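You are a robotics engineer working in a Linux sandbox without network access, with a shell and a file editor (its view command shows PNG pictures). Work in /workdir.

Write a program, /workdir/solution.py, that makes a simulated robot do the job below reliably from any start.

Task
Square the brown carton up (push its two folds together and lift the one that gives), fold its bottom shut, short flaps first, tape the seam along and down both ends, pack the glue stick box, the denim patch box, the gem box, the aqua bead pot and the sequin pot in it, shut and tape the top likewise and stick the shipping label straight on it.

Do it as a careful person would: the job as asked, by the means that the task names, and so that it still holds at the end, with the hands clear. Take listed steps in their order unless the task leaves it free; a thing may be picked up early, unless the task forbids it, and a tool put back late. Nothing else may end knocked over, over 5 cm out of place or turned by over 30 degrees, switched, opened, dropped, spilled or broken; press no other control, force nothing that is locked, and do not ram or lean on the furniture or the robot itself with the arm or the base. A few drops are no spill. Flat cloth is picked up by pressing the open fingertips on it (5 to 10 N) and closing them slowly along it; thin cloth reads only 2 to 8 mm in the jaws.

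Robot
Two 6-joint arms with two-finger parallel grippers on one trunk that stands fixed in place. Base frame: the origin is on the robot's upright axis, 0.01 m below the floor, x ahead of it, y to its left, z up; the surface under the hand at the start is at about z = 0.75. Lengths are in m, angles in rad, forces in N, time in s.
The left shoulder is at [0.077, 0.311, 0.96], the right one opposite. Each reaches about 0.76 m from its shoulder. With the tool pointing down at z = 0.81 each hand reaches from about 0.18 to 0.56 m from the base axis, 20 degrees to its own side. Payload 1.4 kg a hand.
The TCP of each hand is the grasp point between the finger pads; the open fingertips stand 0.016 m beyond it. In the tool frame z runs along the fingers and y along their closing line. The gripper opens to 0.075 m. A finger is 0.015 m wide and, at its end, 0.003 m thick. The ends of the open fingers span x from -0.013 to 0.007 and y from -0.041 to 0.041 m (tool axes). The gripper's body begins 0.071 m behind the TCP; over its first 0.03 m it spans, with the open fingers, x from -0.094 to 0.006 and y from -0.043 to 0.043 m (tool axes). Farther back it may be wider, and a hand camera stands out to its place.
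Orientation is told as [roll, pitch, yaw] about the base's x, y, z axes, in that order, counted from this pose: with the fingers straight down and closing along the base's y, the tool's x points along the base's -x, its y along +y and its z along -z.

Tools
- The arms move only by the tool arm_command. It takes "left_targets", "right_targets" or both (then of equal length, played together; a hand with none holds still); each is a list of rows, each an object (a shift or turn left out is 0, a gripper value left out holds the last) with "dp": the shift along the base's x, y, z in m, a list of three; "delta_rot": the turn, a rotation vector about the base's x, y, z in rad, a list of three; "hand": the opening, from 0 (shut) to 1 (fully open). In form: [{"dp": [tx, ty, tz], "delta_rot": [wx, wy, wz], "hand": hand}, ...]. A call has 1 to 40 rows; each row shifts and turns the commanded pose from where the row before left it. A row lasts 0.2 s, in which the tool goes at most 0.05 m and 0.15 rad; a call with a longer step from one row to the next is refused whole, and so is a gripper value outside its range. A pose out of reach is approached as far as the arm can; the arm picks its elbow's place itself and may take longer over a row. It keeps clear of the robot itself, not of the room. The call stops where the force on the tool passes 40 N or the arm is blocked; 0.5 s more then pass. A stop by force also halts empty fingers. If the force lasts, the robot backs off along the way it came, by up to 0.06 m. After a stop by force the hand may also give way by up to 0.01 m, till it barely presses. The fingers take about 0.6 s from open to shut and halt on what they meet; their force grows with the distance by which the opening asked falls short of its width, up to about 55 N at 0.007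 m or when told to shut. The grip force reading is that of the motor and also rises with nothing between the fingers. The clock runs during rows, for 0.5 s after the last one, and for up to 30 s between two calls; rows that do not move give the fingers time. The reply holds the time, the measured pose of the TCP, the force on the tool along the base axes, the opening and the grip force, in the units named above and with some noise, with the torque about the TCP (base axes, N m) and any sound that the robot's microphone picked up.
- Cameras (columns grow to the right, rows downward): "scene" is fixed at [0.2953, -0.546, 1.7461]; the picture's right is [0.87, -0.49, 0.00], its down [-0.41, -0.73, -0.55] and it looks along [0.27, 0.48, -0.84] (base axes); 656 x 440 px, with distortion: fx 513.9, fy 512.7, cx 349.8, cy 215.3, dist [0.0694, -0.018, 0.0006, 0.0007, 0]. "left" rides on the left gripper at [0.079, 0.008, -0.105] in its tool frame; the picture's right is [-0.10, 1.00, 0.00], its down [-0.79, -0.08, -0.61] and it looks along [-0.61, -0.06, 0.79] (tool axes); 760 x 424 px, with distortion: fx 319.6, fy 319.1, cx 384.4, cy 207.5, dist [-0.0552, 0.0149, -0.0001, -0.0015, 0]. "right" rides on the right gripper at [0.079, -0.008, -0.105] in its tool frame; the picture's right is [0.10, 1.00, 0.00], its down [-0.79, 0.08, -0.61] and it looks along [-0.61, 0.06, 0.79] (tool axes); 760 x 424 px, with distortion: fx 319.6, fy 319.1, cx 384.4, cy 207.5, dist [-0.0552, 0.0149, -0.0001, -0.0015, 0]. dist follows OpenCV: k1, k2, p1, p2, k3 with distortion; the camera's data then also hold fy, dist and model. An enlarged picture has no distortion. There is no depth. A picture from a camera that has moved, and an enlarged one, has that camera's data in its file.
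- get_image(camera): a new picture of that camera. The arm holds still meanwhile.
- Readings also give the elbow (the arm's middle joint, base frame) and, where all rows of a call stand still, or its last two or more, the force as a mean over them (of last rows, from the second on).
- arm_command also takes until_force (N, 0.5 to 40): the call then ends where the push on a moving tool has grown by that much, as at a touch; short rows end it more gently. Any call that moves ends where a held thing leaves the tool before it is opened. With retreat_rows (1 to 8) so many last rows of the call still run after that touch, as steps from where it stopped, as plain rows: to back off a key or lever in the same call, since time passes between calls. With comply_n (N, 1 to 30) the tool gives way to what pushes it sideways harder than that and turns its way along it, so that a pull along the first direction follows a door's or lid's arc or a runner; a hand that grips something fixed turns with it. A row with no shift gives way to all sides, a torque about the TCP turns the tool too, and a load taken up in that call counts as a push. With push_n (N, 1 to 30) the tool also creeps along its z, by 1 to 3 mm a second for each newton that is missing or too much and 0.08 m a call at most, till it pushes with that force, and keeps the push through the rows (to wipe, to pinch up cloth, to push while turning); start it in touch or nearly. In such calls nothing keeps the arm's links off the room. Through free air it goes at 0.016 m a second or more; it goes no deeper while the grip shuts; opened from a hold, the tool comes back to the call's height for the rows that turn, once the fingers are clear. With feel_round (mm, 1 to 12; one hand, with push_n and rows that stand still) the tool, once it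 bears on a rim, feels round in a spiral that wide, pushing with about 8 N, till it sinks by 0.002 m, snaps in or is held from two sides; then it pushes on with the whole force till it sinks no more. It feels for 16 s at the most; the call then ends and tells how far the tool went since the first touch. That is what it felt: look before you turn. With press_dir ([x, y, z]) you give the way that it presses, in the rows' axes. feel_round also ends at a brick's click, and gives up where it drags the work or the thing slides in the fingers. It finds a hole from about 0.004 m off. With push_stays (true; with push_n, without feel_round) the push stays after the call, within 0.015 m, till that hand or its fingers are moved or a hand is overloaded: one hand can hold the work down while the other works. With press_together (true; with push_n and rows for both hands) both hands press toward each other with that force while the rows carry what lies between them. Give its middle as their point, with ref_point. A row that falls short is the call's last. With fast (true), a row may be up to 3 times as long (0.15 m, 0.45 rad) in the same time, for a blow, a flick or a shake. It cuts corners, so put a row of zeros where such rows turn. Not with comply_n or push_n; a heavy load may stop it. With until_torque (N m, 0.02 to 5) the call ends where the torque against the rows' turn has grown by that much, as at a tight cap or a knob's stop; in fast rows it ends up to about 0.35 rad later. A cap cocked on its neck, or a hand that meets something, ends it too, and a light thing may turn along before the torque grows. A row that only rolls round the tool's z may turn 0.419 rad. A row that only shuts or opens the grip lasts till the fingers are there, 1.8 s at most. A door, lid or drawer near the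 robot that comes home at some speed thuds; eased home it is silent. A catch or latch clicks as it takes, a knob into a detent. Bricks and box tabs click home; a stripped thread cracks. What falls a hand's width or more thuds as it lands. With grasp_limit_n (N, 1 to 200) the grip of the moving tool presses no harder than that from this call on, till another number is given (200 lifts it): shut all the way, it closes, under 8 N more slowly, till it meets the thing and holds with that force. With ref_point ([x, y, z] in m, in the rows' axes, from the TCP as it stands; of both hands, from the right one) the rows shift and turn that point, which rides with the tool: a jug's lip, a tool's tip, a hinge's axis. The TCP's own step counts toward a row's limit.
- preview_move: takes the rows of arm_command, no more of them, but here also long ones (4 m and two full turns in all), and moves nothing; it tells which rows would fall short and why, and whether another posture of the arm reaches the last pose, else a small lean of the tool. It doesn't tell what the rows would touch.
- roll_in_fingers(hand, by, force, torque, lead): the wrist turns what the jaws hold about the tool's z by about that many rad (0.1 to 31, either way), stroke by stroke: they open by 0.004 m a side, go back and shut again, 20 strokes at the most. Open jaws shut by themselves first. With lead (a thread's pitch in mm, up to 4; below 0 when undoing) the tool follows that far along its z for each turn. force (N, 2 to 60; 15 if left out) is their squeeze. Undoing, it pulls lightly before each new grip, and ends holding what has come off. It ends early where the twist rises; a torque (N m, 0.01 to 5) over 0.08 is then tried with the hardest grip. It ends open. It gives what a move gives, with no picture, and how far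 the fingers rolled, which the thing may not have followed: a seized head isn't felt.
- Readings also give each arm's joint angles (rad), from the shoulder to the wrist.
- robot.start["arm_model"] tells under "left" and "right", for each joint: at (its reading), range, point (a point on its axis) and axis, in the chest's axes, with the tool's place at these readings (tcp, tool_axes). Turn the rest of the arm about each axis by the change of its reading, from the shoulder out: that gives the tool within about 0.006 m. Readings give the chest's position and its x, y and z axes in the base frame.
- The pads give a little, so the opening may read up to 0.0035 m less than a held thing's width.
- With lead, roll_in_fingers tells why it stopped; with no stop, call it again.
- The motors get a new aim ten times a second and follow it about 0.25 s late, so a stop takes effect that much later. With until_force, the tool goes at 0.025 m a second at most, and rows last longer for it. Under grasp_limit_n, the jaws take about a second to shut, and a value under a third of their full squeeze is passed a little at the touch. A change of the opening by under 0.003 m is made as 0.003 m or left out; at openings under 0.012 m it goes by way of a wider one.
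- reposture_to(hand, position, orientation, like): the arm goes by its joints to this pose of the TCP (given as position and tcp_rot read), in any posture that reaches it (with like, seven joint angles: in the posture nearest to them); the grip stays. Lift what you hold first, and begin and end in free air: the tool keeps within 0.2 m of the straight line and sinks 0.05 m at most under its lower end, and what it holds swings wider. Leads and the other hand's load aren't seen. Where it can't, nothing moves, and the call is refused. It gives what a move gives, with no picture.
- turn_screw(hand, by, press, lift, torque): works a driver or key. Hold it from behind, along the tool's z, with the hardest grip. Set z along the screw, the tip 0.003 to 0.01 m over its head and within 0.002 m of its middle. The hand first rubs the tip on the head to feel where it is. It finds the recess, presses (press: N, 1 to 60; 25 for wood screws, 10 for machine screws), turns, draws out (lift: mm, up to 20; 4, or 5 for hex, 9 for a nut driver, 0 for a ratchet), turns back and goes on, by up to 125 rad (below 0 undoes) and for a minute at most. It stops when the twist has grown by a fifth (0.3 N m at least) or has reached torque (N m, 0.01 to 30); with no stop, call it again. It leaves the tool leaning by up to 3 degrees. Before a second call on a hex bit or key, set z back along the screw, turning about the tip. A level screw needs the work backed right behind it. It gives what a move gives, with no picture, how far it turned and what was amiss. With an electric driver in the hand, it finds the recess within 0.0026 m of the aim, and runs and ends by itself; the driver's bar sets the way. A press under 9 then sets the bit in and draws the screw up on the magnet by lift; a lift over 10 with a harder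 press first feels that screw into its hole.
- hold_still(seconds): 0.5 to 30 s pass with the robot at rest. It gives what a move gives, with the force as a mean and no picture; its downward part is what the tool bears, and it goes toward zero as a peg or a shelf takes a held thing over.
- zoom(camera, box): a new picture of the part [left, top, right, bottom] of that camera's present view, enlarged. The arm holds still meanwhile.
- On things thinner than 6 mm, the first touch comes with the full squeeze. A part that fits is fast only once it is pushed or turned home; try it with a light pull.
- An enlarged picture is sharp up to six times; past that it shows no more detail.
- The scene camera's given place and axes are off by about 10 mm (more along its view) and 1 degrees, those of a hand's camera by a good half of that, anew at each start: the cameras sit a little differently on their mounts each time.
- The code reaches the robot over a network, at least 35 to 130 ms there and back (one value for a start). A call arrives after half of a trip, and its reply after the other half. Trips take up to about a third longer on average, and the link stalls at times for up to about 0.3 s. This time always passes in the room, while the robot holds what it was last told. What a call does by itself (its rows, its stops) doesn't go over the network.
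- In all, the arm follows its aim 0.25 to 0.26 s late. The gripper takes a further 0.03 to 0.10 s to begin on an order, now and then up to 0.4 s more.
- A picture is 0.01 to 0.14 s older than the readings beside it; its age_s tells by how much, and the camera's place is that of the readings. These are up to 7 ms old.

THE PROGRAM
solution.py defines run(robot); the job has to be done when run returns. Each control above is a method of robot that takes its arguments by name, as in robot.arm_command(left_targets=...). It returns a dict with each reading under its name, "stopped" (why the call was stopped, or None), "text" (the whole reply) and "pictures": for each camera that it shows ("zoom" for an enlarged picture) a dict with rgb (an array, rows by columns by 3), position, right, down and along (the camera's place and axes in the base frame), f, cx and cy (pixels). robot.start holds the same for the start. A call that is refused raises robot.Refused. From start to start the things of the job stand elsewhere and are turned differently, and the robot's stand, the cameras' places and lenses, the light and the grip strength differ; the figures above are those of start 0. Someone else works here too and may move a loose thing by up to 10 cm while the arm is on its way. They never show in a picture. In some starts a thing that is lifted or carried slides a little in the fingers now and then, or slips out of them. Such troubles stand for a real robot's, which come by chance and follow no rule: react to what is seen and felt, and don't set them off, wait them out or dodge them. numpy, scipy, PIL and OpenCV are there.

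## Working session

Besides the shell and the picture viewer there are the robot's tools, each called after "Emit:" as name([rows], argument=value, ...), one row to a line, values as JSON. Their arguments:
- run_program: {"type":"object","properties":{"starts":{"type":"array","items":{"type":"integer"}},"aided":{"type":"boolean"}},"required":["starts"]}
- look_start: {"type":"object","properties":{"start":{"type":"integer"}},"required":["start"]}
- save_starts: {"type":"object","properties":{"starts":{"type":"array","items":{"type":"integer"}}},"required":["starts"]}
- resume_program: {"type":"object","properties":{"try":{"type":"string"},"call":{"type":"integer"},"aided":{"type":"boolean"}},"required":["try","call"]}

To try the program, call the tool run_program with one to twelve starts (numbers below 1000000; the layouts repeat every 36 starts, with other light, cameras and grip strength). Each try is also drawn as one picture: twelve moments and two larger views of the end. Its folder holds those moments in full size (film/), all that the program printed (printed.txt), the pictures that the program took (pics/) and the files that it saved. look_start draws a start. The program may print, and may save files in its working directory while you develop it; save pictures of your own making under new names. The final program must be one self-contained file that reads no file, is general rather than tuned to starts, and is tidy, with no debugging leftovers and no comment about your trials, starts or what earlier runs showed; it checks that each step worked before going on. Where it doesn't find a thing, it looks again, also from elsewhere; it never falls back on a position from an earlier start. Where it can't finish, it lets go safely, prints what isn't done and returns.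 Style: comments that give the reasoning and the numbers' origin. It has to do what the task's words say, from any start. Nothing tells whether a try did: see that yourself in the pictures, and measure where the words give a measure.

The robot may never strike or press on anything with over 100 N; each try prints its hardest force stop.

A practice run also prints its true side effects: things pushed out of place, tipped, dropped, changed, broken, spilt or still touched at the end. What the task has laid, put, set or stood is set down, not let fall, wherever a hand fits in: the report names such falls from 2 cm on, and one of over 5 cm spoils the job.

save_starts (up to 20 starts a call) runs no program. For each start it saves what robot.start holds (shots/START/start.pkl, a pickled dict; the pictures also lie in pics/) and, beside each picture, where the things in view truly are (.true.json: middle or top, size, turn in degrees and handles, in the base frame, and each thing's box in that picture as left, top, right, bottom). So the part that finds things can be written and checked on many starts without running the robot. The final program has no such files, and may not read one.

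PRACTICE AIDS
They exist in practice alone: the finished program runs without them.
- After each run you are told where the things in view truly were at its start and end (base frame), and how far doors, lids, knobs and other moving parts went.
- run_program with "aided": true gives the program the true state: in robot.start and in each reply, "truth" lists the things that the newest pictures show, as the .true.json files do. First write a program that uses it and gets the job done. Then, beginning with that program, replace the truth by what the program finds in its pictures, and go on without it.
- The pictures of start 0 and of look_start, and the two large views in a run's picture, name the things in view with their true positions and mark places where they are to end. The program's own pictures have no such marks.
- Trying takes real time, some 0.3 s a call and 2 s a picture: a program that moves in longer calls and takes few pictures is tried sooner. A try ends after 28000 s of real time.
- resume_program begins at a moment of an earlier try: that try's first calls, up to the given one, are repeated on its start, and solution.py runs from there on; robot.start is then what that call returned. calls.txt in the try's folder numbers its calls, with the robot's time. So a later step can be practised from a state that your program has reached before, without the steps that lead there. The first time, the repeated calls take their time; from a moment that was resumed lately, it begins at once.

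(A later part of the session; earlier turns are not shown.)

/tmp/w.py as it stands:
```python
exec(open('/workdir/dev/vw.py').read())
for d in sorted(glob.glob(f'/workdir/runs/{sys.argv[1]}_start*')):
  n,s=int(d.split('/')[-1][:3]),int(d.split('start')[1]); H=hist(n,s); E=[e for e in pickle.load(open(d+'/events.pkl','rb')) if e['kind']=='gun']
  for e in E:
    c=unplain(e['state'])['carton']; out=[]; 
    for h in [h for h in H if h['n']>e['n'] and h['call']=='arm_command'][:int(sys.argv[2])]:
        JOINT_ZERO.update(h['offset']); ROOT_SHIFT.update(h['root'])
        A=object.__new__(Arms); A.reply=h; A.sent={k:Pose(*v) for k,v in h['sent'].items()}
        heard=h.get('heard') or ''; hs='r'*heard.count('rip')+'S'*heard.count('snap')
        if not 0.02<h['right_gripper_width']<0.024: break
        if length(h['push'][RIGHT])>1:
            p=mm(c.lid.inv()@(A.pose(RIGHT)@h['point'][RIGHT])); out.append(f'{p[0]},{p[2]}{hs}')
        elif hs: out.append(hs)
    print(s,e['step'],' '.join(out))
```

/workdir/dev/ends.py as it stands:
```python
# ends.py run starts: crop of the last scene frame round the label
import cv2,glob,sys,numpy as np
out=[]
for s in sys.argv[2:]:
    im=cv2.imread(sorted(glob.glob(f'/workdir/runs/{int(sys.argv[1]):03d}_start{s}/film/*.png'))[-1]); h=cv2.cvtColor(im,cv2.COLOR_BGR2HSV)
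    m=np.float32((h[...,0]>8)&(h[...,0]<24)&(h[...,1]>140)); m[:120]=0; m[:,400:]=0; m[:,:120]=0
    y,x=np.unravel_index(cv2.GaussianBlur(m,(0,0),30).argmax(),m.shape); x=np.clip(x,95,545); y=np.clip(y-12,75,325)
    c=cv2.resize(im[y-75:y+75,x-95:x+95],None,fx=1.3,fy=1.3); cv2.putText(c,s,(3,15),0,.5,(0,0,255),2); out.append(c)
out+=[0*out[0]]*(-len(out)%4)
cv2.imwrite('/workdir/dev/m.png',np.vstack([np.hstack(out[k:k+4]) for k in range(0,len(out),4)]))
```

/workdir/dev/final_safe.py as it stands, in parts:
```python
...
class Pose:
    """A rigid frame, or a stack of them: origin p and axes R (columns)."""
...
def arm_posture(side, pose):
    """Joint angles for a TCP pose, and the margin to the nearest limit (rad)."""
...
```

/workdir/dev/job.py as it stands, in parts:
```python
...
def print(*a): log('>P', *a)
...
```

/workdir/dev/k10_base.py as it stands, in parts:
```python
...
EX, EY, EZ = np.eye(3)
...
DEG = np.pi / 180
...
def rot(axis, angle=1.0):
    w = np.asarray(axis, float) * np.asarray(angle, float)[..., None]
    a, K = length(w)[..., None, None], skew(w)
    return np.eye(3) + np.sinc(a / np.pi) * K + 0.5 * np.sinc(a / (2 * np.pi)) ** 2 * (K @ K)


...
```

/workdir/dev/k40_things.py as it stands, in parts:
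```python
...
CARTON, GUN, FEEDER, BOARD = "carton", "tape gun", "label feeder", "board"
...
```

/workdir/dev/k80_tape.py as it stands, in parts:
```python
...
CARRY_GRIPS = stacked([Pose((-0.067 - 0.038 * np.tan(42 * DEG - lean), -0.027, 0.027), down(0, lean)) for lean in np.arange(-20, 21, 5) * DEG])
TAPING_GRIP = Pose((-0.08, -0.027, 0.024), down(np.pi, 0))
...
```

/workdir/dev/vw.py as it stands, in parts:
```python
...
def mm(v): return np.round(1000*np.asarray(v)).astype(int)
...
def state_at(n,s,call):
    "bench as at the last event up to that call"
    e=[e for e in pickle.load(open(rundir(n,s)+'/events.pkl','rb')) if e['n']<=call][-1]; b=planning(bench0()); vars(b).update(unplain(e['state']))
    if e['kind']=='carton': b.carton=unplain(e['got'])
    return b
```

```bash
cd /workdir && W=150 dev/Q 73 131 392 406; echo ...; W=150 dev/Q 73 131 514 572 | grep -v '^#5[2]' ; echo ...;  W=150 dev/Q 73 131 626 645
```

```text
#393 | L[.269 .462 1.021] e[-1 2 1] F[0 -2 2] w75.0
#394 | R[.348 -.202 1.088] e[-1 1 -2] F[5 -3 3] w49.7
#395 | R[.42 -.537 .811] e[0 3 -5] F[-7 8 2] w49.7 C[.383, -.105, .879] y-41
- #397 locate tape gun True [1 -1 0] 0
#398 | R[.418 -.539 .789] e[-2 1 -3] F[1 1 3] w49.7
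#399 | R[.419 -.539 .789] e[-1 1 -3] F[4 -2 1] w49.7
#400 | R[.419 -.539 .789] e[-1 1 -4] F[6 -2 -2] w49.7
#401 | R[.421 -.541 .794] e[1 -1 2] F[4 -1 -4] w49.7
#402 | R[.418 -.538 .794] e[-2 2 2] F[-2 4 -3] w49.7
#403 | R[.419 -.539 .756] e[-1 1 0] F[2 0 4] w49.7
#404 | R[.42 -.539 .756] e[0 1 0] F[1 0 4] w21.8
#405 | R[.432 -.538 .817] e[12 2 16] F[1 0 0] !! stopped in row 7 (right hand): the held thing left the tool; the commanded pose is now 
>P While taping the bottom: a move was cut short (stopped in row 7 (right hand): the held thing left the tool; the commanded pose is now the measured 
#406 | L[.269 .462 1.021] e[-1 2 1] F[0 0 0] w75.0
...
#514 | L[.269 .459 1.02 ] e[-1 -1 0] F[3 -1 -3] w75.0
#515 | R[.329 -.237 1.05 ] e[-1 -1 -4] F[2 0 2] w49.6
#516 | R[.434 -.549 .813] e[-2 3 -3] F[-8 8 0] w49.6 C[.379, -.1, .879] y-41
- #518 locate tape gun True [0 -1 0] 0
> #518 has_moved tape gun
- take the tape gun .0
- right margin .37 z[0. 0. -1.] cam[.73 .68 0. ] -> z[0. 0. -1.] cam[.73 .68 0. ]
#519 | L[.268 .46 1.02 ] e[-2 0 0] F[1 -2 -4] w75.0
- #522 locate tape gun True [0 -1 0] 0
> tape the seam 5.8
- right margin .53 z[.66 .75 0. ] cam[-.48 .42 -.77] -> z[.66 .75 0. ] cam[-.48 .42 -.77]
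- left margin .63 z[.38 -.33 -.87] cam[-.65 .57 -.5 ] -> z[.38 -.33 -.87] cam[-.65 .57 -.5 ]
#530 | R[.67 -.234 .992] e[-1 2 -14] F[2 -1 0] w21.8 C[.379, -.1, .879] y-41 bb=53 fb=53
#532 | R[.671 -.234 .998] e[-1 2 -8] F[2 1 -9] w21.8
#533 | L[.377 .006 .997] e[-8 -1 -7] F[8 -7 4] w75.0 C[.379, -.1, .879] y-41 bb=53 fb=53 lb=88
> #537 gun roller [4 -1 6] handle err [11 6 -4]
#538 | L[.375 .008 .945] e[-10 1 10] F[0 0 21] w74.5 C[.378, -.1, .879] y-41 bb=88
#539 | R[.671 -.239 1.002] e[0 1 -8] F[-2 2 -10] w21.8
#540 | R[.652 -.221 .999] e[-1 2 -9] F[14 -2 -6] w21.8 C[.378, -.1, .879] y-41 bb=89
#541 | R[.649 -.22 1.001] e[0 0 -4] F[18 -6 -7] w21.8 C[.375, -.1, .879] y-41 t89 W=89.8 !! heard: rip
#542 | R[.649 -.22 1.029] e[0 0 -10] F[3 -4 -10] w21.8 C[.375, -.099, .88] y-41 t89 W=89.8 !! heard: rip
#543 | R[.633 -.208 1.05 ] e[0 -2 -8] F[14 -3 -5] w21.8 C[.377, -.102, .879] y-41
#544 | R[.617 -.194 1.085] e[0 -2 -11] F[14 -2 -4] w21.8
#545 | R[.561 -.143 1.116] e[-1 1 -2] F[11 -1 -1] w21.8
#546 | R[.561 -.144 1.116] e[0 -1 1] F[2 -1 7] w21.8 !! heard: rip
#547 | R[.499 -.089 1.119] e[5 -4 5] F[8 -1 4] w21.8 !! heard: rip
#548 | L[.377 .007 .943] e[-8 0 9] F[-2 1 -2] w75.0 C[.377, -.102, .879] y-41
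#549 | L[.383 .002 .987] e[-2 -5 3] F[-1 1 -5] w75.0
#550 | L[.268 .459 1.019] e[-2 -1 -1] F[6 0 3] w75.0
#551 | R[.45 -.046 1.121] e[5 -5 6] F[8 1 4] w21.8 C[.377, -.101, .879] y-41 W=89.9 !! heard: snap
#552 | R[.369 .024 1.126] e[1 0 4] F[7 3 4] w21.8 C[.366, -.098, .881] y-41 t88
#553 | R[.369 .024 1.125] e[0 0 3] F[2 0 -8] w21.8 C[.38, -.101, .879] y-41
#554 | L[.267 .459 1.019] e[-3 -1 -1] F[5 2 3] w1.0
#555 | L[.459 .042 .978] e[1 1 -3] F[-6 3 -1] w1.0
#556 | L[.457 .038 .94 ] e[-2 -4 9] F[1 1 5] C[.381, -.105, .879] y-41
#557 | L[.457 .037 .942] e[-1 -5 10] F[2 0 12]
#558 | R[.275 .106 1.109] e[-1 1 -6] F[-1 -9 -7] w21.8
#559 | R[.245 .131 1.072] e[0 0 -7] F[3 0 1] w21.8
#560 | L[.456 .037 .943] e[-2 -5 11] F[-1 1 17]
#561 | R[.237 .139 1.054] e[0 0 -5] F[1 0 1] w21.8
#562 | R[.244 .133 1.054] e[1 -1 -5] F[-1 10 -4] w21.8
#563 | R[.245 .133 1.053] e[2 -1 -6] F[-3 10 -6] w21.8 C[.382, -.105, .879] y-41 W=89.9 !! heard: rip
#564 | R[.244 .133 1.021] e[1 -1 -2] F[-4 4 1] w21.8 !! heard: rip
#565 | L[.462 .037 .94 ] e[4 -5 9] F[-1 0 5] C[.396, -.11, .879] y-38
#566 | R[.225 .149 1.027] e[1 -1 0] F[0 -9 -3] w21.8
#567 | R[.301 .083 1.163] e[-1 0 -9] F[-1 0 -12] w21.8 !! heard: snap
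#568 | L[.462 .038 .939] e[4 -4 8] F[0 2 -3]
#569 | L[.458 .039 .986] e[0 -2 5] F[-2 2 -5]
#570 | L[.27 .458 1.018] e[0 -2 -2] F[5 3 3]
#571 | R[.494 -.083 1.149] e[0 1 -7] F[-9 -1 -8] w21.8
#572 | R[.422 -.557 .792] e[-6 0 -6] F[2 -1 -2] w21.8 C[.396, -.11, .879] y-38
...
#626 | L[.269 .461 1.019] e[-1 1 -1] F[-2 -5 -5] w75.0
#627 | R[.326 -.233 1.054] e[-4 3 0] F[4 -5 1] w5.3
#628 | R[.43 -.553 .812] e[-1 1 -4] F[-8 9 1] w5.3 C[.383, -.09, .879] y-44
- #630 locate tape gun True [0 0 0] 0
> #630 has_moved tape gun
- take the tape gun .0
- right margin .32 z[0. 0. -1.] cam[.75 .66 0. ] -> z[0. 0. -1.] cam[.75 .66 0. ]
#631 | L[.27 .46 1.019] e[0 0 -1] F[-2 -4 -4] w75.0
#632 | R[.439 -.549 .812] e[-3 1 -4] F[-10 6 1] w5.3
- #634 locate tape gun True [0 0 0] 0
#635 | R[.44 -.55 .79] e[-2 0 -2] F[0 -2 4] w5.3
#636 | R[.44 -.551 .789] e[-2 0 -3] F[0 -1 1] w5.3
#637 | R[.442 -.551 .789] e[0 -1 -3] F[-3 1 0] w5.3
#638 | R[.442 -.549 .79 ] e[0 2 -2] F[-3 2 -3] w5.3
#639 | R[.441 -.547 .791] e[-2 4 -1] F[-3 1 -3] w5.3
#640 | R[.443 -.548 .756] e[1 2 0] F[-2 -1 3] w5.3
#641 | R[.444 -.548 .756] e[1 2 0] F[-1 -1 3] w21.8
#642 | R[.443 -.547 .8 ] e[1 3 -1] F[-1 0 -9] w21.8
> tape the seam 3.4
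- right margin .58 z[.7 .72 0. ] cam[-.46 .45 -.76] -> z[.7 .72 0. ] cam[-.46 .45 -.76]
- left margin .62 z[.36 -.35 -.87] cam[-.62 .6 -.5 ] -> z[.36 -.35 -.87] cam[-.62 .6 -.5 ]
#643 | R[.477 -.535 .903] e[-192 -293 -103] F[0 1 0] C[.383, -.09, .879] y-44 W=89.9 !! stopped in row 6 (right hand): the held thing
>P While taping the bottom: the tape gun is no longer in the right hand.
#644 | L[.27 .46 1.019] e[0 0 -1] F[0 0 0] w75.0
```

```bash
cd /workdir && cat dev/k50_bench.py
```

```text
# ----------------------------------------------------------------------------
# The bench: what is known about the table, and moves that respect it
# ----------------------------------------------------------------------------
REST = {side: Pose((0.27, -MIRROR[side] * 0.46, 1.02), down(0, 15 * DEG)) for side in SIDES}


def leverage(name, pose):
    """Where a hand that holds a thing pushes, and with what force and where it holds it up. Only the tape gun's weight counts."""
    return (pose @ ROLLER, (GUN_WEIGHT * EZ, pose @ GUN_CENTRE)) if name == GUN else (TIP, (ZERO, ZERO))


class Bench:
    def __init__(self, robot):
        self.robot, self.arms = robot, Arms(robot)
        self.mounts = {side: read_pose(robot.start, side).inv() @ camera_pose(robot.start["pictures"][side], side) for side in SIDES}
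        self.mount_errors, self.gains = dict.fromkeys(SIDES, Pose()), {}
        self.table, self.carton = 0.75, None
        self.places = {}  # pose of each thing in SHAPES that stands on the table
        # Until the table has been surveyed, all that is low over it or far back counts as taken.
        self.clutter = Boxes.spanning((0.15, 1.2, -1, 1, 0.7, 0.845), (0.56, 1.2, -1, 1, 0.7, 1.05))
        self.edge = Pose()  # on the table's front edge, x pointing across the table
        self.load = {side: NO_BALLS for side in SIDES}
        self.gun_home, self.packed = None, set()
        self.last_ways = {}  # for each thing, the ends of the way that a hand last took it
        self.label_grip = None  # the right fingertips' pose on the label while they hold it
        self.held = {}  # for each loaded hand: the thing's name, its pose in the hand and the place that it came from

    def supposing(self, **changes):
        other = copy.copy(self)
        vars(other).update(changes)
        return other

    def without(self, thing):
        return self.supposing(places={name: place for name, place in self.places.items() if name != thing})

    def view(self, side):
        picture = self.robot.get_image(camera=side)["pictures"][side]
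        reading = {side: camera_pose(picture, side) @ self.mounts[side].inv()}
        view = View(picture, side, {k: self.arms.joints(k, reading.get(k)) for k in SIDES}, {k: self.arms.opening(k) for k in SIDES},
                    self.mounts[side] @ self.mount_errors[side])
        if side in self.gains:
            name_colours(view, self.gains[side])
        return view

    def views(self, *sides):
        self.wait(0.5)  # a picture is up to 0.14 s older than its readings, so the arms have to be at rest
        return [self.view(side) for side in sides or SIDES]

    def look(self, at, eyes, distance):
        """Views of a point, each hand's from about the direction that `eyes` gives for it."""
        azimuth, elevation, far, roll = grid(np.arange(0, 360, 20) * DEG, np.arange(15, 90, 10) * DEG, (0.8, 1, 1.2), np.arange(-180, 180, 20) * DEG)
        out = vec(np.cos(azimuth) * np.cos(elevation), np.sin(azimuth) * np.cos(elevation), np.sin(elevation))
        # The point is to show above the fingers, which fill much of the picture's lower half.
        cameras = Pose(at + out * distance * far[:, None], axes(-out, np.cross(EZ, out)) @ rot(EZ, roll) @ rot(EX, -0.2))
        options = {}
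        for side, eye in eyes.items():
            tools = cameras @ (self.mounts[side] @ self.mount_errors[side]).inv()
            detour = length(arm_posture(side, tools)[0] - arm_posture(side, self.arms.aim[side])[0])
            options[side] = tools[:, None], (10 * (1 - out @ unit(eye)) + 10 * (far - 1) ** 2 + 0.15 * detour
                                             + excess(self.obstacles().distance(tools.p), 0.09, -0.02))
        openings = {side: self.arms.width[side] if len(self.load[side]) else FULL_OPENING for side in eyes}
        self.travel(step_of(self.choose("look at the work", options, openings), 0), openings)
        return self.views(*eyes)

    def slab(self):
        return Boxes.spanning((0.15, 1.2, -1, 1, self.table - 0.1, self.table))

    def things(self, names):
        return sum((SHAPES[name].at(self.places[name]) for name in names if name in self.places), Boxes())

    def obstacles(self):
        return self.clutter + self.things(self.places) + self.slab() + (self.carton.boxes() if self.carton else Boxes())

    def arm(self, side, opening=None, push=None):
        """An arm as it is now, or with another opening or push."""
        point, burden = leverage(*self.held.get(side, (None, None))[:2])
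        return Arm(side, self.arms.width[side] if opening is None else opening, self.load[side],
                   [(self.arms.push[side] if push is None else push, point), burden], self.arms.berth)

    def free_air(self, side, opening=None):
        return Space(self.arm(side, opening), self.obstacles(), other=self.arm(OTHER[side]).at(self.arms.aim[OTHER[side]]))

    def weigh(self, options, openings, cartons=None, touched=(CARTON,), alone=False, pushes=()):
        """Score and plan: the best stroke for each hand in `options` (strokes and their costs), the hands keeping clear of each other.

        `openings` and `pushes` hold for whole strokes or step by step. `cartons` lists the carton's boxes step by step, and
        `touched` names what the fingertips may meet. With `alone`, the other hand will be out of the way.
        """
        steps = next(iter(options.values()))[0].shape[1]
        work, avoid = self.slab() + self.things(touched), self.clutter + self.things(set(self.places) - set(touched))
        scenes = [(avoid, work + boxes) if CARTON in touched else (avoid + boxes, work) for boxes in cartons or [self.carton.boxes()] * steps]
        openings, pushes = {**self.arms.width, **openings}, {**self.arms.push, **dict(pushes)}
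        arms = {side: [self.arm(side, *state) for state in zip(np.broadcast_to(openings[side], steps), np.broadcast_to(pushes[side], (steps, 3)))]
                for side in SIDES}

        def best(side, beside):
            others = [None] * steps if beside is None else map(Arm.at, arms[OTHER[side]], beside)
            index, score = best_stroke([Space(arm, *scene, other) for arm, scene, other in zip(arms[side], scenes, others)], *options[side])
            return options[side][0][index], score

        plans = []
        for first in options:
            second = OTHER[first]
            stroke, score = best(first, None if alone or second in options else [self.arms.aim[second]] * steps)
            plans.append((score, {first: stroke}))
            if second in options:
                answer, more = best(second, stroke)
                plans[-1] = score + more, {first: stroke, second: answer}
        return min(plans, key=lambda scored: scored[0])

    def decide(self, what, plans):
        score, plan = min(plans, key=lambda scored: scored[0])
        if score >= HOPELESS:
            raise Failed(f"there is no way to {what}")
        return plan

    def choose(self, what, *args, **kwargs):
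        return self.decide(what, [self.weigh(*args, **kwargs)])

    def travel(self, goals, widths=None):
        """Bring the hands to their goals through free air, one after the other. Jaws shut beforehand and open afterwards."""
        arms = self.arms
        for side, goal in goals.items():
            width = (widths or {}).get(side, arms.width[side])
            if width < arms.width[side]:
                arms.jaws({side: width})
            space = self.free_air(side)
            if OTHER[side] in list(goals)[1:] and Space(space.arm, Boxes(), other=space.other).spare(arm_posture(side, goal)[0]) < 0.01:
                self.rest(OTHER[side])
                space = self.free_air(side)
            with contextlib.suppress(Failed):
                arms.move({side: space.route(arms.aim[side], goal)})
            self.check_hold(side)
            if length(arms.aim[side].p - goal.p) > 1e-4 or (arms.pose(side).gap(goal) > (0.012, 0.06)).any():
                arms.anchor(side)
                arms.move({side: space.route(arms.aim[side], goal)})
                self.check_hold(side)
            if width > arms.width[side]:
                arms.jaws({side: width})

    def check_hold(self, side):
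        """Jaws that have lost what they held run shut."""
        if side in self.held and self.arms.opening(side) < 0.015:
            raise Failed(f"the {self.forget_hold(side)} is no longer in the {side} hand")

    def note_hold(self, side, name, pose, origin):
        self.held[side], self.load[side] = (name, pose, origin), SHAPES[name].at(pose).balls()
        self.arms.point[side], self.arms.burden[side] = leverage(name, pose)

    def forget_hold(self, side):
        self.load[side], (self.arms.point[side], self.arms.burden[side]) = NO_BALLS, leverage(None, None)
        name, _, origin = self.held.pop(side)
        self.last_ways[ITEM_OF.get(name, name)] = origin.p, self.arms.aim[side].p
        return name

    def take(self, side, name, at, width, force):
        """From just above it, grip a thing where it is `width` wide, and lift it."""
        self.arms.move({side: self.arms.aim[side].toward(at, 0.4)}, speed=0.06)
        self.arms.settle(side)
        self.arms.move({side: at}, speed=0.05)
        self.arms.jaws({side: 0}, grasp_limit_n=force)
        require(-0.005 < self.arms.opening(side) - width < 0.006, f"the jaws missed the {name}")
        origin = self.places.pop(name)
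        self.note_hold(side, name, at.inv() @ origin, origin)
        self.arms.move({side: at.shifted(0.045 * EZ)}, speed=0.06)
        self.check_hold(side)

    def set_down(self, side, place):
        at = place @ self.held[side][1].inv()
        self.travel({side: at.shifted(0.04 * EZ)})
        self.arms.move({side: at}, speed=0.05)
        self.places[self.forget_hold(side)] = place
        self.arms.press({side: ZERO})
        self.arms.jaws({side: self.arms.opening(side) + 0.025})
        self.arms.move({side: at @ Pose(-0.06 * EZ)}, speed=0.1)

    def touch_table(self, goals):
        """Set the fingertips on the table under their goals. Returns the shifts by which it is higher than the pictures said."""
        low = {side: goal.shifted((self.table - 0.004 - (goal @ TIP)[2]) * EZ) for side, goal in goals.items()}
        self.arms.move({side: pose.shifted(0.022 * EZ) for side, pose in low.items()}, speed=0.06)
        self.arms.settle(*goals, tolerance=0.003, tries=3)
        self.arms.move(low, speed=0.04)
        return {side: np.clip((self.arms.pose(side) @ TIP)[2] - self.table, -0.004, 0.006) * EZ for side in goals}

    def withdraw(self, side):
        """Draw a hand straight away from whatever it is at, upward or backward."""
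        here = self.arms.aim[side]
        ways = unit(np.vstack([vec(*grid(*[(-1, 0, 1)] * 3)) + 0.6 * (EZ - here.R[:, 2]), EZ, -here.R[:, 2]]))
        strokes = here.shifted(ways[:, None] * np.linspace(0.01, 0.06, 6)[:, None])
        space = self.free_air(side, self.arms.opening(side))
        q, room = arm_posture(side, strokes)
        if space.spare(arm_posture(side, here)[0]) < 0.01:
            spare = np.minimum(space.spare(q), 0.01)
            merit = spare.mean(1) + 3 * spare.min(1) + np.minimum(room.min(1), 0) + 0.005 * ways @ (EZ - here.R[:, 2])
            self.arms.move({side: strokes[merit.argmax()]}, speed=0.06)

    def rest(self, *sides):
        self.travel({side: REST[side] for side in sides or SIDES})

    def wait(self, seconds):
        for part in np.diff(np.linspace(0, seconds, int(seconds // 30) + 2)):
            self.arms.reply = self.robot.hold_still(seconds=float(part))


def step_of(plan, index):
    return {side: stroke[index] for side, stroke in plan.items()}


# Joint angles in degrees, mirrored for the two arms. Between them the views cover the whole table, and
# they show the well-textured back of the room with each joint near both ends of its travel.
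SURVEY = DEG * np.array([
    (-40, -10, 95, 65, 75, -60), (-30, 0, 85, 75, 95, -75), (30, 0, 80, 75, 80, -15), (20, 20, 55, 75, 80, -15),
    (25, 10, 65, 75, 95, 55), (25, -5, 95, 70, 80, 60), (5, 0, 105, 70, 20, 55), (-40, 0, 150, 70, 15, 35),
    (-40, -20, 155, -10, 25, -45), (-35, -15, 150, -35, 65, -40), (50, -15, 150, -15, 130, 10),
    (30, 10, 160, -65, 120, -100), (45, -20, 125, 60, 145, -95), (0, -10, 100, 60, 130, 0)])


def calibrate(bench):
    """Look round with both hands and measure the errors of their readings. Returns the corrected views and the features seen."""
    arms, views = bench.arms, []

    def assume(errors):
        for side, error in zip(SIDES, errors):
            arms.sent[side] = arms.sent[side].shifted(error[12:] - ROOT_SHIFT[side])
            JOINT_ZERO[side], bench.mount_errors[side], ROOT_SHIFT[side] = error[:6], nudge(error[6:12]), error[12:]
            arms.aim[side] = arms.pose(side)

    assume(np.zeros((2, len(ARM_ERROR))))
    bench.rest()
    for q in SURVEY:
        bench.travel({side: tool_pose(side, q) for side in SIDES}, dict.fromkeys(SIDES, 0))
        views += bench.views()
    errors, features = adjust_bundle(views, bench.mounts)
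    assume(errors)
    for view in views:
        view.joints = {side: q + JOINT_ZERO[side] for side, q in view.joints.items()}
        view.pose = tool_pose(view.side, view.joints[view.side]) @ bench.mounts[view.side] @ bench.mount_errors[view.side]
    return views, features
```

```bash
cd /workdir && grep '^>P' runs/06[0-9]_start*/log.txt runs/07*_start*/log.txt | grep -i 'gun\|taping' | sed 's/runs.//; s/.log.txt:>P While//; s/(stopped in row.*left the tool.*/SLIP/' | cut -c1-130; ls -d runs/06[0-9]_* runs/07* | wc -l; python3 /tmp/w.py 073 56 | tail -30
```

```text
061_start8 laying the tape gun ready: the hand met something on its way to the tape gun.
061_start8 laying the tape gun ready: the hand met something on its way to the tape gun.
061_start8 laying the tape gun ready: the hand met something on its way to the tape gun.
064_start12 taping the top: there is no way to tape the seam.
064_start12 taping the top: there is no way to tape the seam.
064_start12 taping the top: there is no way to tape the seam.
065_start2 taping the top: the carton can't be brought to where the hands reach it.
066_start4 taping the bottom: a move was cut short (out of reach).
066_start4 taping the bottom: a move was cut short (out of reach).
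066_start4 taping the bottom: a move was cut short (out of reach).
066_start7 putting the tape gun back: a move was cut short (stopped in row 1 (right hand): the force on the tool passed its limit 
067_start1 putting the tape gun back: a move was cut short (stopped in row 1 (right hand): the force on the tool passed its limit 
067_start21 taping the top: a move was cut short (out of reach).
067_start21 taping the top: a move was cut short (out of reach).
067_start21 taping the top: a move was cut short (out of reach).
067_start21 taping the top: the roller has left the seam.
067_start21 taping the top: a move was cut short (out of reach).
067_start30 taping the top: the roller has left the seam.
067_start30 taping the top: the carton can't be made out.
067_start30 taping the top: the carton can't be made out.
067_start30 taping the top: the carton can't be made out.
067_start30 taping the top: the carton can't be made out.
067_start4 taping the top: a move was cut short (out of reach).
067_start4 taping the top: a move was cut short (out of reach).
067_start4 taping the top: a move was cut short (out of reach).
067_start4 taping the top: a move was cut short (out of reach).
067_start4 taping the top: a move was cut short (out of reach).
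067_start7 putting the tape gun back: the tape gun is no longer in the right hand.
068_start30 laying the tape gun ready: a move was cut short SLIP
069_start39 taping the top: the roller has left the seam.
069_start40 taping the top: there is no way to steady the carton.
069_start40 taping the top: the roller has left the seam.
069_start40 taping the top: a move was cut short (out of reach).
069_start41 taping the top: a move was cut short (out of reach).
069_start46 taping the top: a move was cut short (out of reach).
069_start46 taping the top: a move was cut short (out of reach).
069_start49 taping the top: a move was cut short SLIP
069_start49 putting the tape gun back: a move was cut short SLIP
069_start49 putting the tape gun back: a move was cut short SLIP
070_start56 taping the bottom: the tape does not hold the seam shut.
070_start56 taping the bottom: the carton can't be brought to where the hands reach it.
070_start56 taping the bottom: the tape does not hold the seam shut.
070_start56 taping the bottom: the tape does not hold the seam shut.
070_start56 taping the bottom: the left hand has no clear way to [ 0.437 -0.035  0.933].
070_start56 taping the bottom: the tape does not hold the seam shut.
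070_start56 taping the bottom: the jaws missed the flap.
070_start67 taping the bottom: the carton can't be made out.
070_start67 taping the bottom: the carton can't be made out.
070_start67 taping the bottom: the carton can't be made out.
070_start67 taping the bottom: the carton can't be made out.
070_start67 taping the bottom: the carton can't be made out.
070_start67 taping the bottom: the carton can't be made out.
070_start67 taping the bottom: the carton can't be made out.
070_start68 taping the bottom: the tape does not hold the seam shut.
072_start57 taping the top: there is no way to steady the carton.
072_start57 taping the top: there is no way to steady the carton.
072_start57 taping the top: there is no way to steady the carton.
072_start60 taping the bottom: the roller has left the seam.
072_start66 taping the bottom: the tape does not hold the seam shut.
073_start103 taping the bottom: the tape was not heard to run all the way.
073_start125 laying the tape gun ready: a move was cut short SLIP
073_start131 taping the bottom: a move was cut short SLIP
073_start131 taping the bottom: the tape was not heard to run all the way.
073_start131 taping the bottom: the tape gun is no longer in the right hand.
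073_start131 taping the bottom: there is no way to take the tape gun.
073_start131 taping the bottom: there is no way to take the tape gun.
073_start131 taping the bottom: there is no way to take the tape gun.
073_start131 taping the bottom: there is no way to take the tape gun.
106
100 5 -138,-45r -137,-16r r -104,10 -25,10rr -25,10 -25,10 -24,10 41,11rr 112,12rrr 138,-19r 136,-48r 115,-47 S
100 10 -140,-44r -139,-14r -107,9r -28,9rr -28,9 -28,9 -27,9 39,10rr 109,11rrr 135,-19r 134,-49r 125,-49 S
101 5 -140,-43r -140,-15r -102,10r -25,11rr -25,11 -25,11 -25,11 41,12rr 113,14rrr 133,-17r 132,-47r 126,-47 S
101 10 -142,-44r -141,-15r -109,9r -30,10rr -30,10 -30,10 -30,10 36,11rr 106,13rrrr r 132,-21r 131,-48r 121,-47 S
103 5 -136,-47r -136,-17r -102,13r -27,13rr -26,13 -26,13 -26,13 41,15rr 112,16rrr 125,13 125,15 125,15 S
103 5 -142,-44r -142,-16r -111,14r -31,14rr -31,15 -31,15 -30,14 37,16rr 109,18rrr 134,-14r 133,-47r 126,-46 S
103 10 -139,-44r -139,-15r r -105,13 -28,13rr -28,13 -27,13 -27,13 40,14rr 110,16rrr 136,-20r 136,-49r 125,-48 S
104 5 -137,-45r -135,-15r -105,10r -26,11rr -25,11 -25,11 -25,11 44,12rr 122,11rrr 130,-19r 130,-48r 121,-47 S
104 10 -142,-45r -141,-15r -109,11r -31,12rr -31,12 -31,12 -30,12 36,13rrr 108,16rrr 135,-22r 135,-48r 122,-47 S
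106 5 -139,-46r -139,-18r -109,15r -34,16rr -34,16 -34,16 -33,16 34,18rr 116,18rrr 135,-20r 134,-49r 120,-48 S
106 10 -139,-43r -139,-14r r -107,11 -26,12rr -25,12 -25,12 -25,12 41,13rr 110,15rrr 136,-22r 135,-48r 122,-47 S
112 5 -139,-47r -135,-14r r -99,13r -23,14rr -22,14 -23,14 -22,14 44,15rr 120,12rrr 128,-15r 125,-48r 105,-44 S
113 5 -138,-48r -137,-15r -102,11r -23,12rr -23,13 -23,13 -23,12 41,13rr 115,14rrrr 139,-16r 138,-50r 123,-49 S
113 10 -139,-50r -139,-16r -106,10r -26,11rr -26,11 -26,11 -26,11 39,12rr 110,14rrrr 138,-20r 136,-49r 123,-48 S
117 5 -140,-43r -140,-16r r -108,8 -30,8rrr -30,8 -31,8 -30,9 36,10rr 107,12rrrr 132,-20r 133,-48r 119,-46 S
117 10 -141,-44r -141,-13r r -107,8 -28,8rrr -28,8 -28,8 -27,8 37,10rr 108,13rrrr 135,-19r 134,-48r 119,-47 S
119 5 r -140,-45r -140,-17r -106,10r -28,10rr -28,10 -28,10 -28,10 38,12rr 109,14rrr 135,-21r 135,-47r 126,-48 S
119 10 -140,-44r -140,-12r r -102,11 -26,12rr -26,12 -26,12 -26,12 40,13rr 110,14rrrr 138,-15r 138,-49r 137,-49 S
125 5 -138,-44r -138,-15r -103,10r -26,12rr -26,12 -26,12 -26,12 39,14rr 110,16rrrr 140,-17r 139,-51r 117,-48 S
125 10 -139,-48r -139,-16r r -102,9 -27,11rr -26,11 -26,11 -26,11 39,13rr 108,15rrrr 139,-18r 139,-49r 119,-47 S
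130 5 -138,-45r -138,-18r -103,12r -27,12rrr -27,12 -27,12 -27,13 41,14rr 110,15rrr 133,-16r 133,-45r 123,-45 S
130 10 -145,-48r -145,-15r r -116,20 -37,20rr -36,20 -36,20 -35,20 33,21rr 101,24rrr 139,-20r 138,-48rrS 125,-48 S
131 5 -135,-44r -134,-15r -102,14r -26,15r -26,15 -26,15 -26,15 41,17S 120,16 135,-17r 135,-48r 126,-48 S
```

```bash
cd /workdir && sed -n '/^class Arms/,$p' dev/k20_arms.py; cat /tmp/w.py
```

```text
class Arms:
    """Absolute moves of the true hands on top of the robot's relative rows.

    `aim` is where a hand is wanted. What is `sent` differs from it, joint by joint, by the joint's
    zero offset, by the lag that friction causes in the direction that the joint is `going`, by the
    bend that makes the soft joint exert the wanted `push`, and by a `trim` from the readings.
    """

    def __init__(self, robot):
        self.robot, self.reply = robot, robot.start
        self.width = {side: self.opening(side) for side in SIDES}
        self.point = {side: TIP for side in SIDES}  # where the push acts, in tool axes
        self.burden = {side: (ZERO, ZERO) for side in SIDES}  # the force that holds a load up, and where it acts
        self.berth = 0.0  # grows when the robot cuts a move short to keep clear of itself, so that the next plan differs
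        self.aim, self.sent, self.going, self.trim, self.push, self.wanted = {}, {}, {}, {}, {}, {}
        for side in SIDES:
            self.resync(side)

    def resync(self, side):
        """After a stop the robot takes the read pose as its command."""
        self.sent[side] = read_pose(self.reply, side)
        self.aim[side] = self.pose(side)
        self.going[side], self.trim[side], self.push[side] = np.zeros(6), np.zeros(6), ZERO
        self.wanted[side] = self.joints(side)

    def anchor(self, side):
        """After a row that fell short the robot's command is unknown; this sets it outright. For free air."""
        self.resync(side)
        try:
            self.reply = self.robot.reposture_to(hand=side, position=self.reply[side + "_position"],
                                                 orientation=self.reply[side + "_tcp_rot"],
                                                 like=self.reply[side + "_joint angles"])
        except self.robot.Refused:
            pass

    def joints(self, side, reading=None):
        """The true joint angles, for the newest or a given reading of the TCP."""
        read = arm_posture(side, read_pose(self.reply, side) if reading is None else reading)[0]
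        torque = JOINT_STIFFNESS * (arm_posture(side, self.sent[side])[0] - read) - weight_torque(side, read)
        return read + JOINT_ZERO[side] - give(torque)

    def pose(self, side):
        return tool_pose(side, self.joints(side))

    def force(self, side):
        return np.array(self.reply.get(side + "_mean force", self.reply[side + "_ft_force"]))

    def opening(self, side):
        return self.reply[side + "_gripper_width"]

    def _lead(self, side, goal, push):
        q, room = arm_posture(side, goal)
        if room < -0.05 and room < margin(side, self.aim[side]) - 0.01:
            raise Failed(f"the {side} hand can't reach {np.round(goal.p, 3)}")
        extra = bearing(side, q, [(push, self.point[side]), self.burden[side]])
        torque = extra - weight_torque(side, q)
        q = q + extra / JOINT_STIFFNESS
        change = q - self.wanted[side]
        self.going[side] = np.clip(self.going[side] + change / 0.008, -1, 1)
        self.trim[side] = self.trim[side] * np.exp(-np.abs(change) / 0.2)
        self.aim[side], self.push[side], self.wanted[side] = goal, push, q
        lag = (JOINT_LAG + LAG_PER_TORQUE * np.abs(torque)) * self.going[side] + self.trim[side]
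        q = q - JOINT_ZERO[side] + lag + give(torque + lag * JOINT_STIFFNESS)
        return tool_pose(side, np.clip(q, JOINT_LOW + (0.005, 0.005, 0.3, 0.005, 0.005, 0.005), JOINT_HIGH - 0.005))

    def play(self, paths, widths=None, push=None, **options):
        """Run lists of poses, one per row. `push` gives, per hand, the force that it is to exert by the last row."""
        widths, push = widths or {}, push or {}
        paths = {**{side: [self.aim[side]] for side in {**widths, **push}}, **paths}
        count = max(map(len, paths.values()))
        self.width.update(widths)
        pushes = {side: np.linspace(self.push[side], push.get(side, self.push[side]), count + 1)[1:] for side in paths}
        steps, last = [], dict(self.sent)
        for i in range(count):
            goal = {side: self._lead(side, path[min(i, len(path) - 1)], pushes[side][i])
                    for side, path in paths.items()}
            n = int(max((last[side].gap(goal[side]) / ROW_LIMIT).max() for side in paths)) + 1
            steps += [{side: last[side].toward(goal[side], (k + 1) / n) for side in paths} for k in range(n)]
            last = goal
        for first in range(0, len(steps), MAX_ROWS):
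            rows = {side: [] for side in paths}
            for step in steps[first:first + MAX_ROWS]:
                for side, goal in step.items():
                    here, self.sent[side] = self.sent[side], goal
                    rows[side].append({"dp": (goal.p - here.p).tolist(), "delta_rot": here.turn_to(goal).tolist(),
                                       **({"hand": hand_value(widths[side])} if side in widths else {})})
            self._send(rows, options)

    def _send(self, rows, options):
        self.reply = self.robot.arm_command(**{side + "_targets": rows[side] for side in rows}, **options)
        moving = any("dp" in each[0] for each in rows.values())
        if self.reply["stopped"] or moving and "out of reach" in self.reply["text"]:
            for side in rows:
                self.resync(side)
            self.berth = min(self.berth + 0.003 * ("would meet" in self.reply["text"]), 0.006)
            raise Failed(f"a move was cut short ({self.reply['stopped'] or 'out of reach'})")

    def move(self, goals, widths=None, speed=0.18, **options):
        """Straight moves through one or more waypoints per hand, played together, easing out."""
        goals = {side: [g] if isinstance(g, Pose) and not g.shape else list(g) for side, g in goals.items()}
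        count = max(map(len, goals.values()))
        points = {side: stacked([self.aim[side]] + g + g[-1:] * (count - len(g))) for side, g in goals.items()}
        step = (speed * ROW_TIME, min(0.13, 6 * speed * ROW_TIME))
        rows = np.max([(p[:-1].gap(p[1:]) / step).max(-1) for p in points.values()], 0)
        marks = np.r_[0, np.cumsum(rows + 1e-6)]
        tail = min(0.7, 0.5 * marks[-1])
        cruise = marks[-1] - tail
        times = np.r_[np.linspace(0, cruise, int(cruise) + 2)[1:], cruise + 0.7 * tail, marks[-1]]
        share, leg = np.modf(np.minimum(np.interp(times, marks, np.arange(count + 1)), count - 1e-9))
        leg = leg.astype(int)
        return self.play({side: p[leg].toward(p[leg + 1], share) for side, p in points.items()}, widths, **options)

    def press(self, push, rows=3):
        """Change the pushes without going anywhere."""
        return self.play({side: [self.aim[side]] * rows for side in push}, push=push)

    def jaws(self, widths, **options):
        """Open or shut fingers. A row that does nothing else lasts till they are there."""
        self.width.update(widths)
        self._send({side: [{"hand": hand_value(width)}] for side, width in widths.items()}, options)

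    def settle(self, *sides, tolerance=0.002, tries=4):
        """Trim the commands until the hands are at their aims. For hands that nothing fixed holds back."""
        for _ in range(tries):
            off = [side for side in sides if length(self.pose(side).p - self.aim[side].p) > tolerance]
            if not off:
                return
            for side in off:
                error = arm_posture(side, self.aim[side])[0] - self.joints(side)
                # A joint that is led the right way and still short needs more lead.
                self.trim[side] = np.clip(self.trim[side] + error * np.where(self.going[side] * error > 0, 0.8, 0.3), -MAX_TRIM, MAX_TRIM)
                self.going[side] = np.clip(self.going[side] + error / 0.008, -1, 1)
            self.play({side: [self.aim[side]] * 2 for side in off})
exec(open('/workdir/dev/vw.py').read())
for d in sorted(glob.glob(f'/workdir/runs/{sys.argv[1]}_start*')):
  n,s=int(d.split('/')[-1][:3]),int(d.split('start')[1]); H=hist(n,s); E=[e for e in pickle.load(open(d+'/events.pkl','rb')) if e['kind']=='gun']
  for e in E:
    c=unplain(e['state'])['carton']; out=[]; 
    for h in [h for h in H if h['n']>e['n'] and h['call']=='arm_command'][:int(sys.argv[2])]:
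        JOINT_ZERO.update(h['offset']); ROOT_SHIFT.update(h['root'])
        A=object.__new__(Arms); A.reply=h; A.sent={k:Pose(*v) for k,v in h['sent'].items()}
        heard=h.get('heard') or ''; hs='r'*heard.count('rip')+'S'*heard.count('snap')
        if not 0.02<h['right_gripper_width']<0.024: break
        if length(h['push'][RIGHT])>1:
            p=mm(c.lid.inv()@(A.pose(RIGHT)@h['point'][RIGHT])); out.append(f'{p[0]},{p[2]}{hs}')
        elif hs: out.append(hs)
    print(s,e['step'],' '.join(out))
```

```bash
cd /workdir && cat > /tmp/a.py <<'E'
exec(open('/workdir/dev/vw.py').read())
b=state_at(73,131,673)
g=b.places[GUN]; print(mm(g.p),g.yaw/DEG, mm(b.gun_home.p), b.gun_home.yaw/DEG)
for nm,G in (('carry',CARRY_GRIPS),('tape',TAPING_GRIP[None])):
    print(nm,np.round(arm_posture(RIGHT,g@G)[1],2),np.round(arm_posture(RIGHT,g@G@Pose(-0.06*EZ))[1],2))
for side in (-30,-20,-10,0,10,20,30):
    G=CARRY_GRIPS@Pose(R=rot(EX,side*DEG)); print(side,np.round(arm_posture(RIGHT,g@G)[1],2), np.round(arm_posture(RIGHT,g@TAPING_GRIP@Pose(R=rot(EX,side*DEG)))[1],2))
E
python3 /tmp/a.py; python3 dev/ends.py 73 131 && python3 -c "
from PIL import Image; print(Image.open('/workdir/dev/m.png').size)"; cat dev/k30_plan.py | sed -n '/^def best_stroke/,$p'; grep -n 'HOPELESS =' dev/k*.py
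```

```text
[ 532 -537  732] 79.9229097278697 [ 582 -230  732] 6.756180027841033
carry [-0.71 -0.77 -0.86 -0.97 -1.1  -1.25 -1.42 -1.61 -1.81] [-0.68 -0.79 -0.93 -1.1  -1.29 -1.5  -1.73 -1.98 -2.24]
tape [-1.8] [-1.98]
-30 [-3.99 -3.99 -4.03 -4.1  -4.19 -4.3  -4.44 -4.59 -4.75] 0.61
-20 [-2.84 -2.87 -2.94 -3.03 -3.14 -3.28 -3.43 -3.6  -3.79] 0.16
-10 [-1.74 -1.79 -1.87 -1.98 -2.1  -2.25 -2.42 -2.6  -2.8 ] -0.86
0 [-0.71 -0.77 -0.86 -0.97 -1.1  -1.25 -1.42 -1.61 -1.81] -1.8
10 [ 0.06  0.08  0.09  0.1  -0.05 -0.31 -0.47 -0.65 -0.84] -2.8
20 [-0.    0.04  0.06  0.08  0.1   0.11  0.12  0.12  0.12] -3.85
30 [-0.04  0.    0.05  0.08  0.11  0.13  0.15  0.17  0.19] -4.9
(988, 195)
def best_stroke(spaces, strokes, cost):
    """Index and score of the best among strokes, a (candidates, steps) stack of TCP poses, with a space per step.

    To its `cost` is added: 0 if it is well within reach and clear, about 1 where it only just is, more beyond.
    """
    bound = np.broadcast_to(cost, len(strokes)).astype(float)
    room = np.full(len(strokes), np.inf)
    for step in range(len(spaces)):
        alive = np.flatnonzero((room > 0) & (bound < HOPELESS))
        room[alive] = np.minimum(room[alive], margin(spaces[0].side, strokes[alive, step]))
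    bound += np.where(room > 0, excess(room, 0.25, -0.16) + excess(room, 0.04, -0.025), HOPELESS)
    order, best = np.argsort(bound), (0, HOPELESS)
    steps = list(range(len(spaces)))
    for first in range(0, len(order), 150):
        batch = order[first:first + 150]
        if bound[batch[0]] >= best[1]:
            break
        score = bound[batch]
        for step in list(steps):
            space = spaces[step]
            spare = space.spare(arm_posture(space.side, strokes[batch, step])[0])
            score = np.maximum(score, bound[batch] + excess(spare, 0.008, -0.012))
            keep = score < best[1]
            batch, score = batch[keep], score[keep]
            if keep.mean() < 0.5:  # the step that rules out most is tried first from now on
                steps.insert(0, steps.pop(steps.index(step)))
            if not len(batch):
                break
        else:
            best = batch[score.argmin()], score.min()
    return best


def tilt(R):
    return np.arccos(np.clip(-R[..., 2, 2], -1, 1))


def overhang(R, toward, up=EZ):
    """By what angle the shut fingers lean out over their tip in a direction. One of their edges slopes by 42 degrees."""
    edges = apply(R[..., None, :, :], [[0, 0.13, -1], [0, -0.13, -1], [-0.9, 0.13, -1], [-0.9, -0.13, -1]])
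    return np.arctan2(dot(edges, toward), dot(edges, up)).max(-1)


# The ways to hold the hand among which a step chooses.
ATTITUDES = down(*grid(np.arange(-165, 181, 15) * DEG, np.arange(-40, 101, 10) * DEG, np.arange(-70, 71, 10) * DEG))
dev/k30_plan.py:72:HOPELESS = 40.0  # score of a stroke that is out of reach or would collide
```

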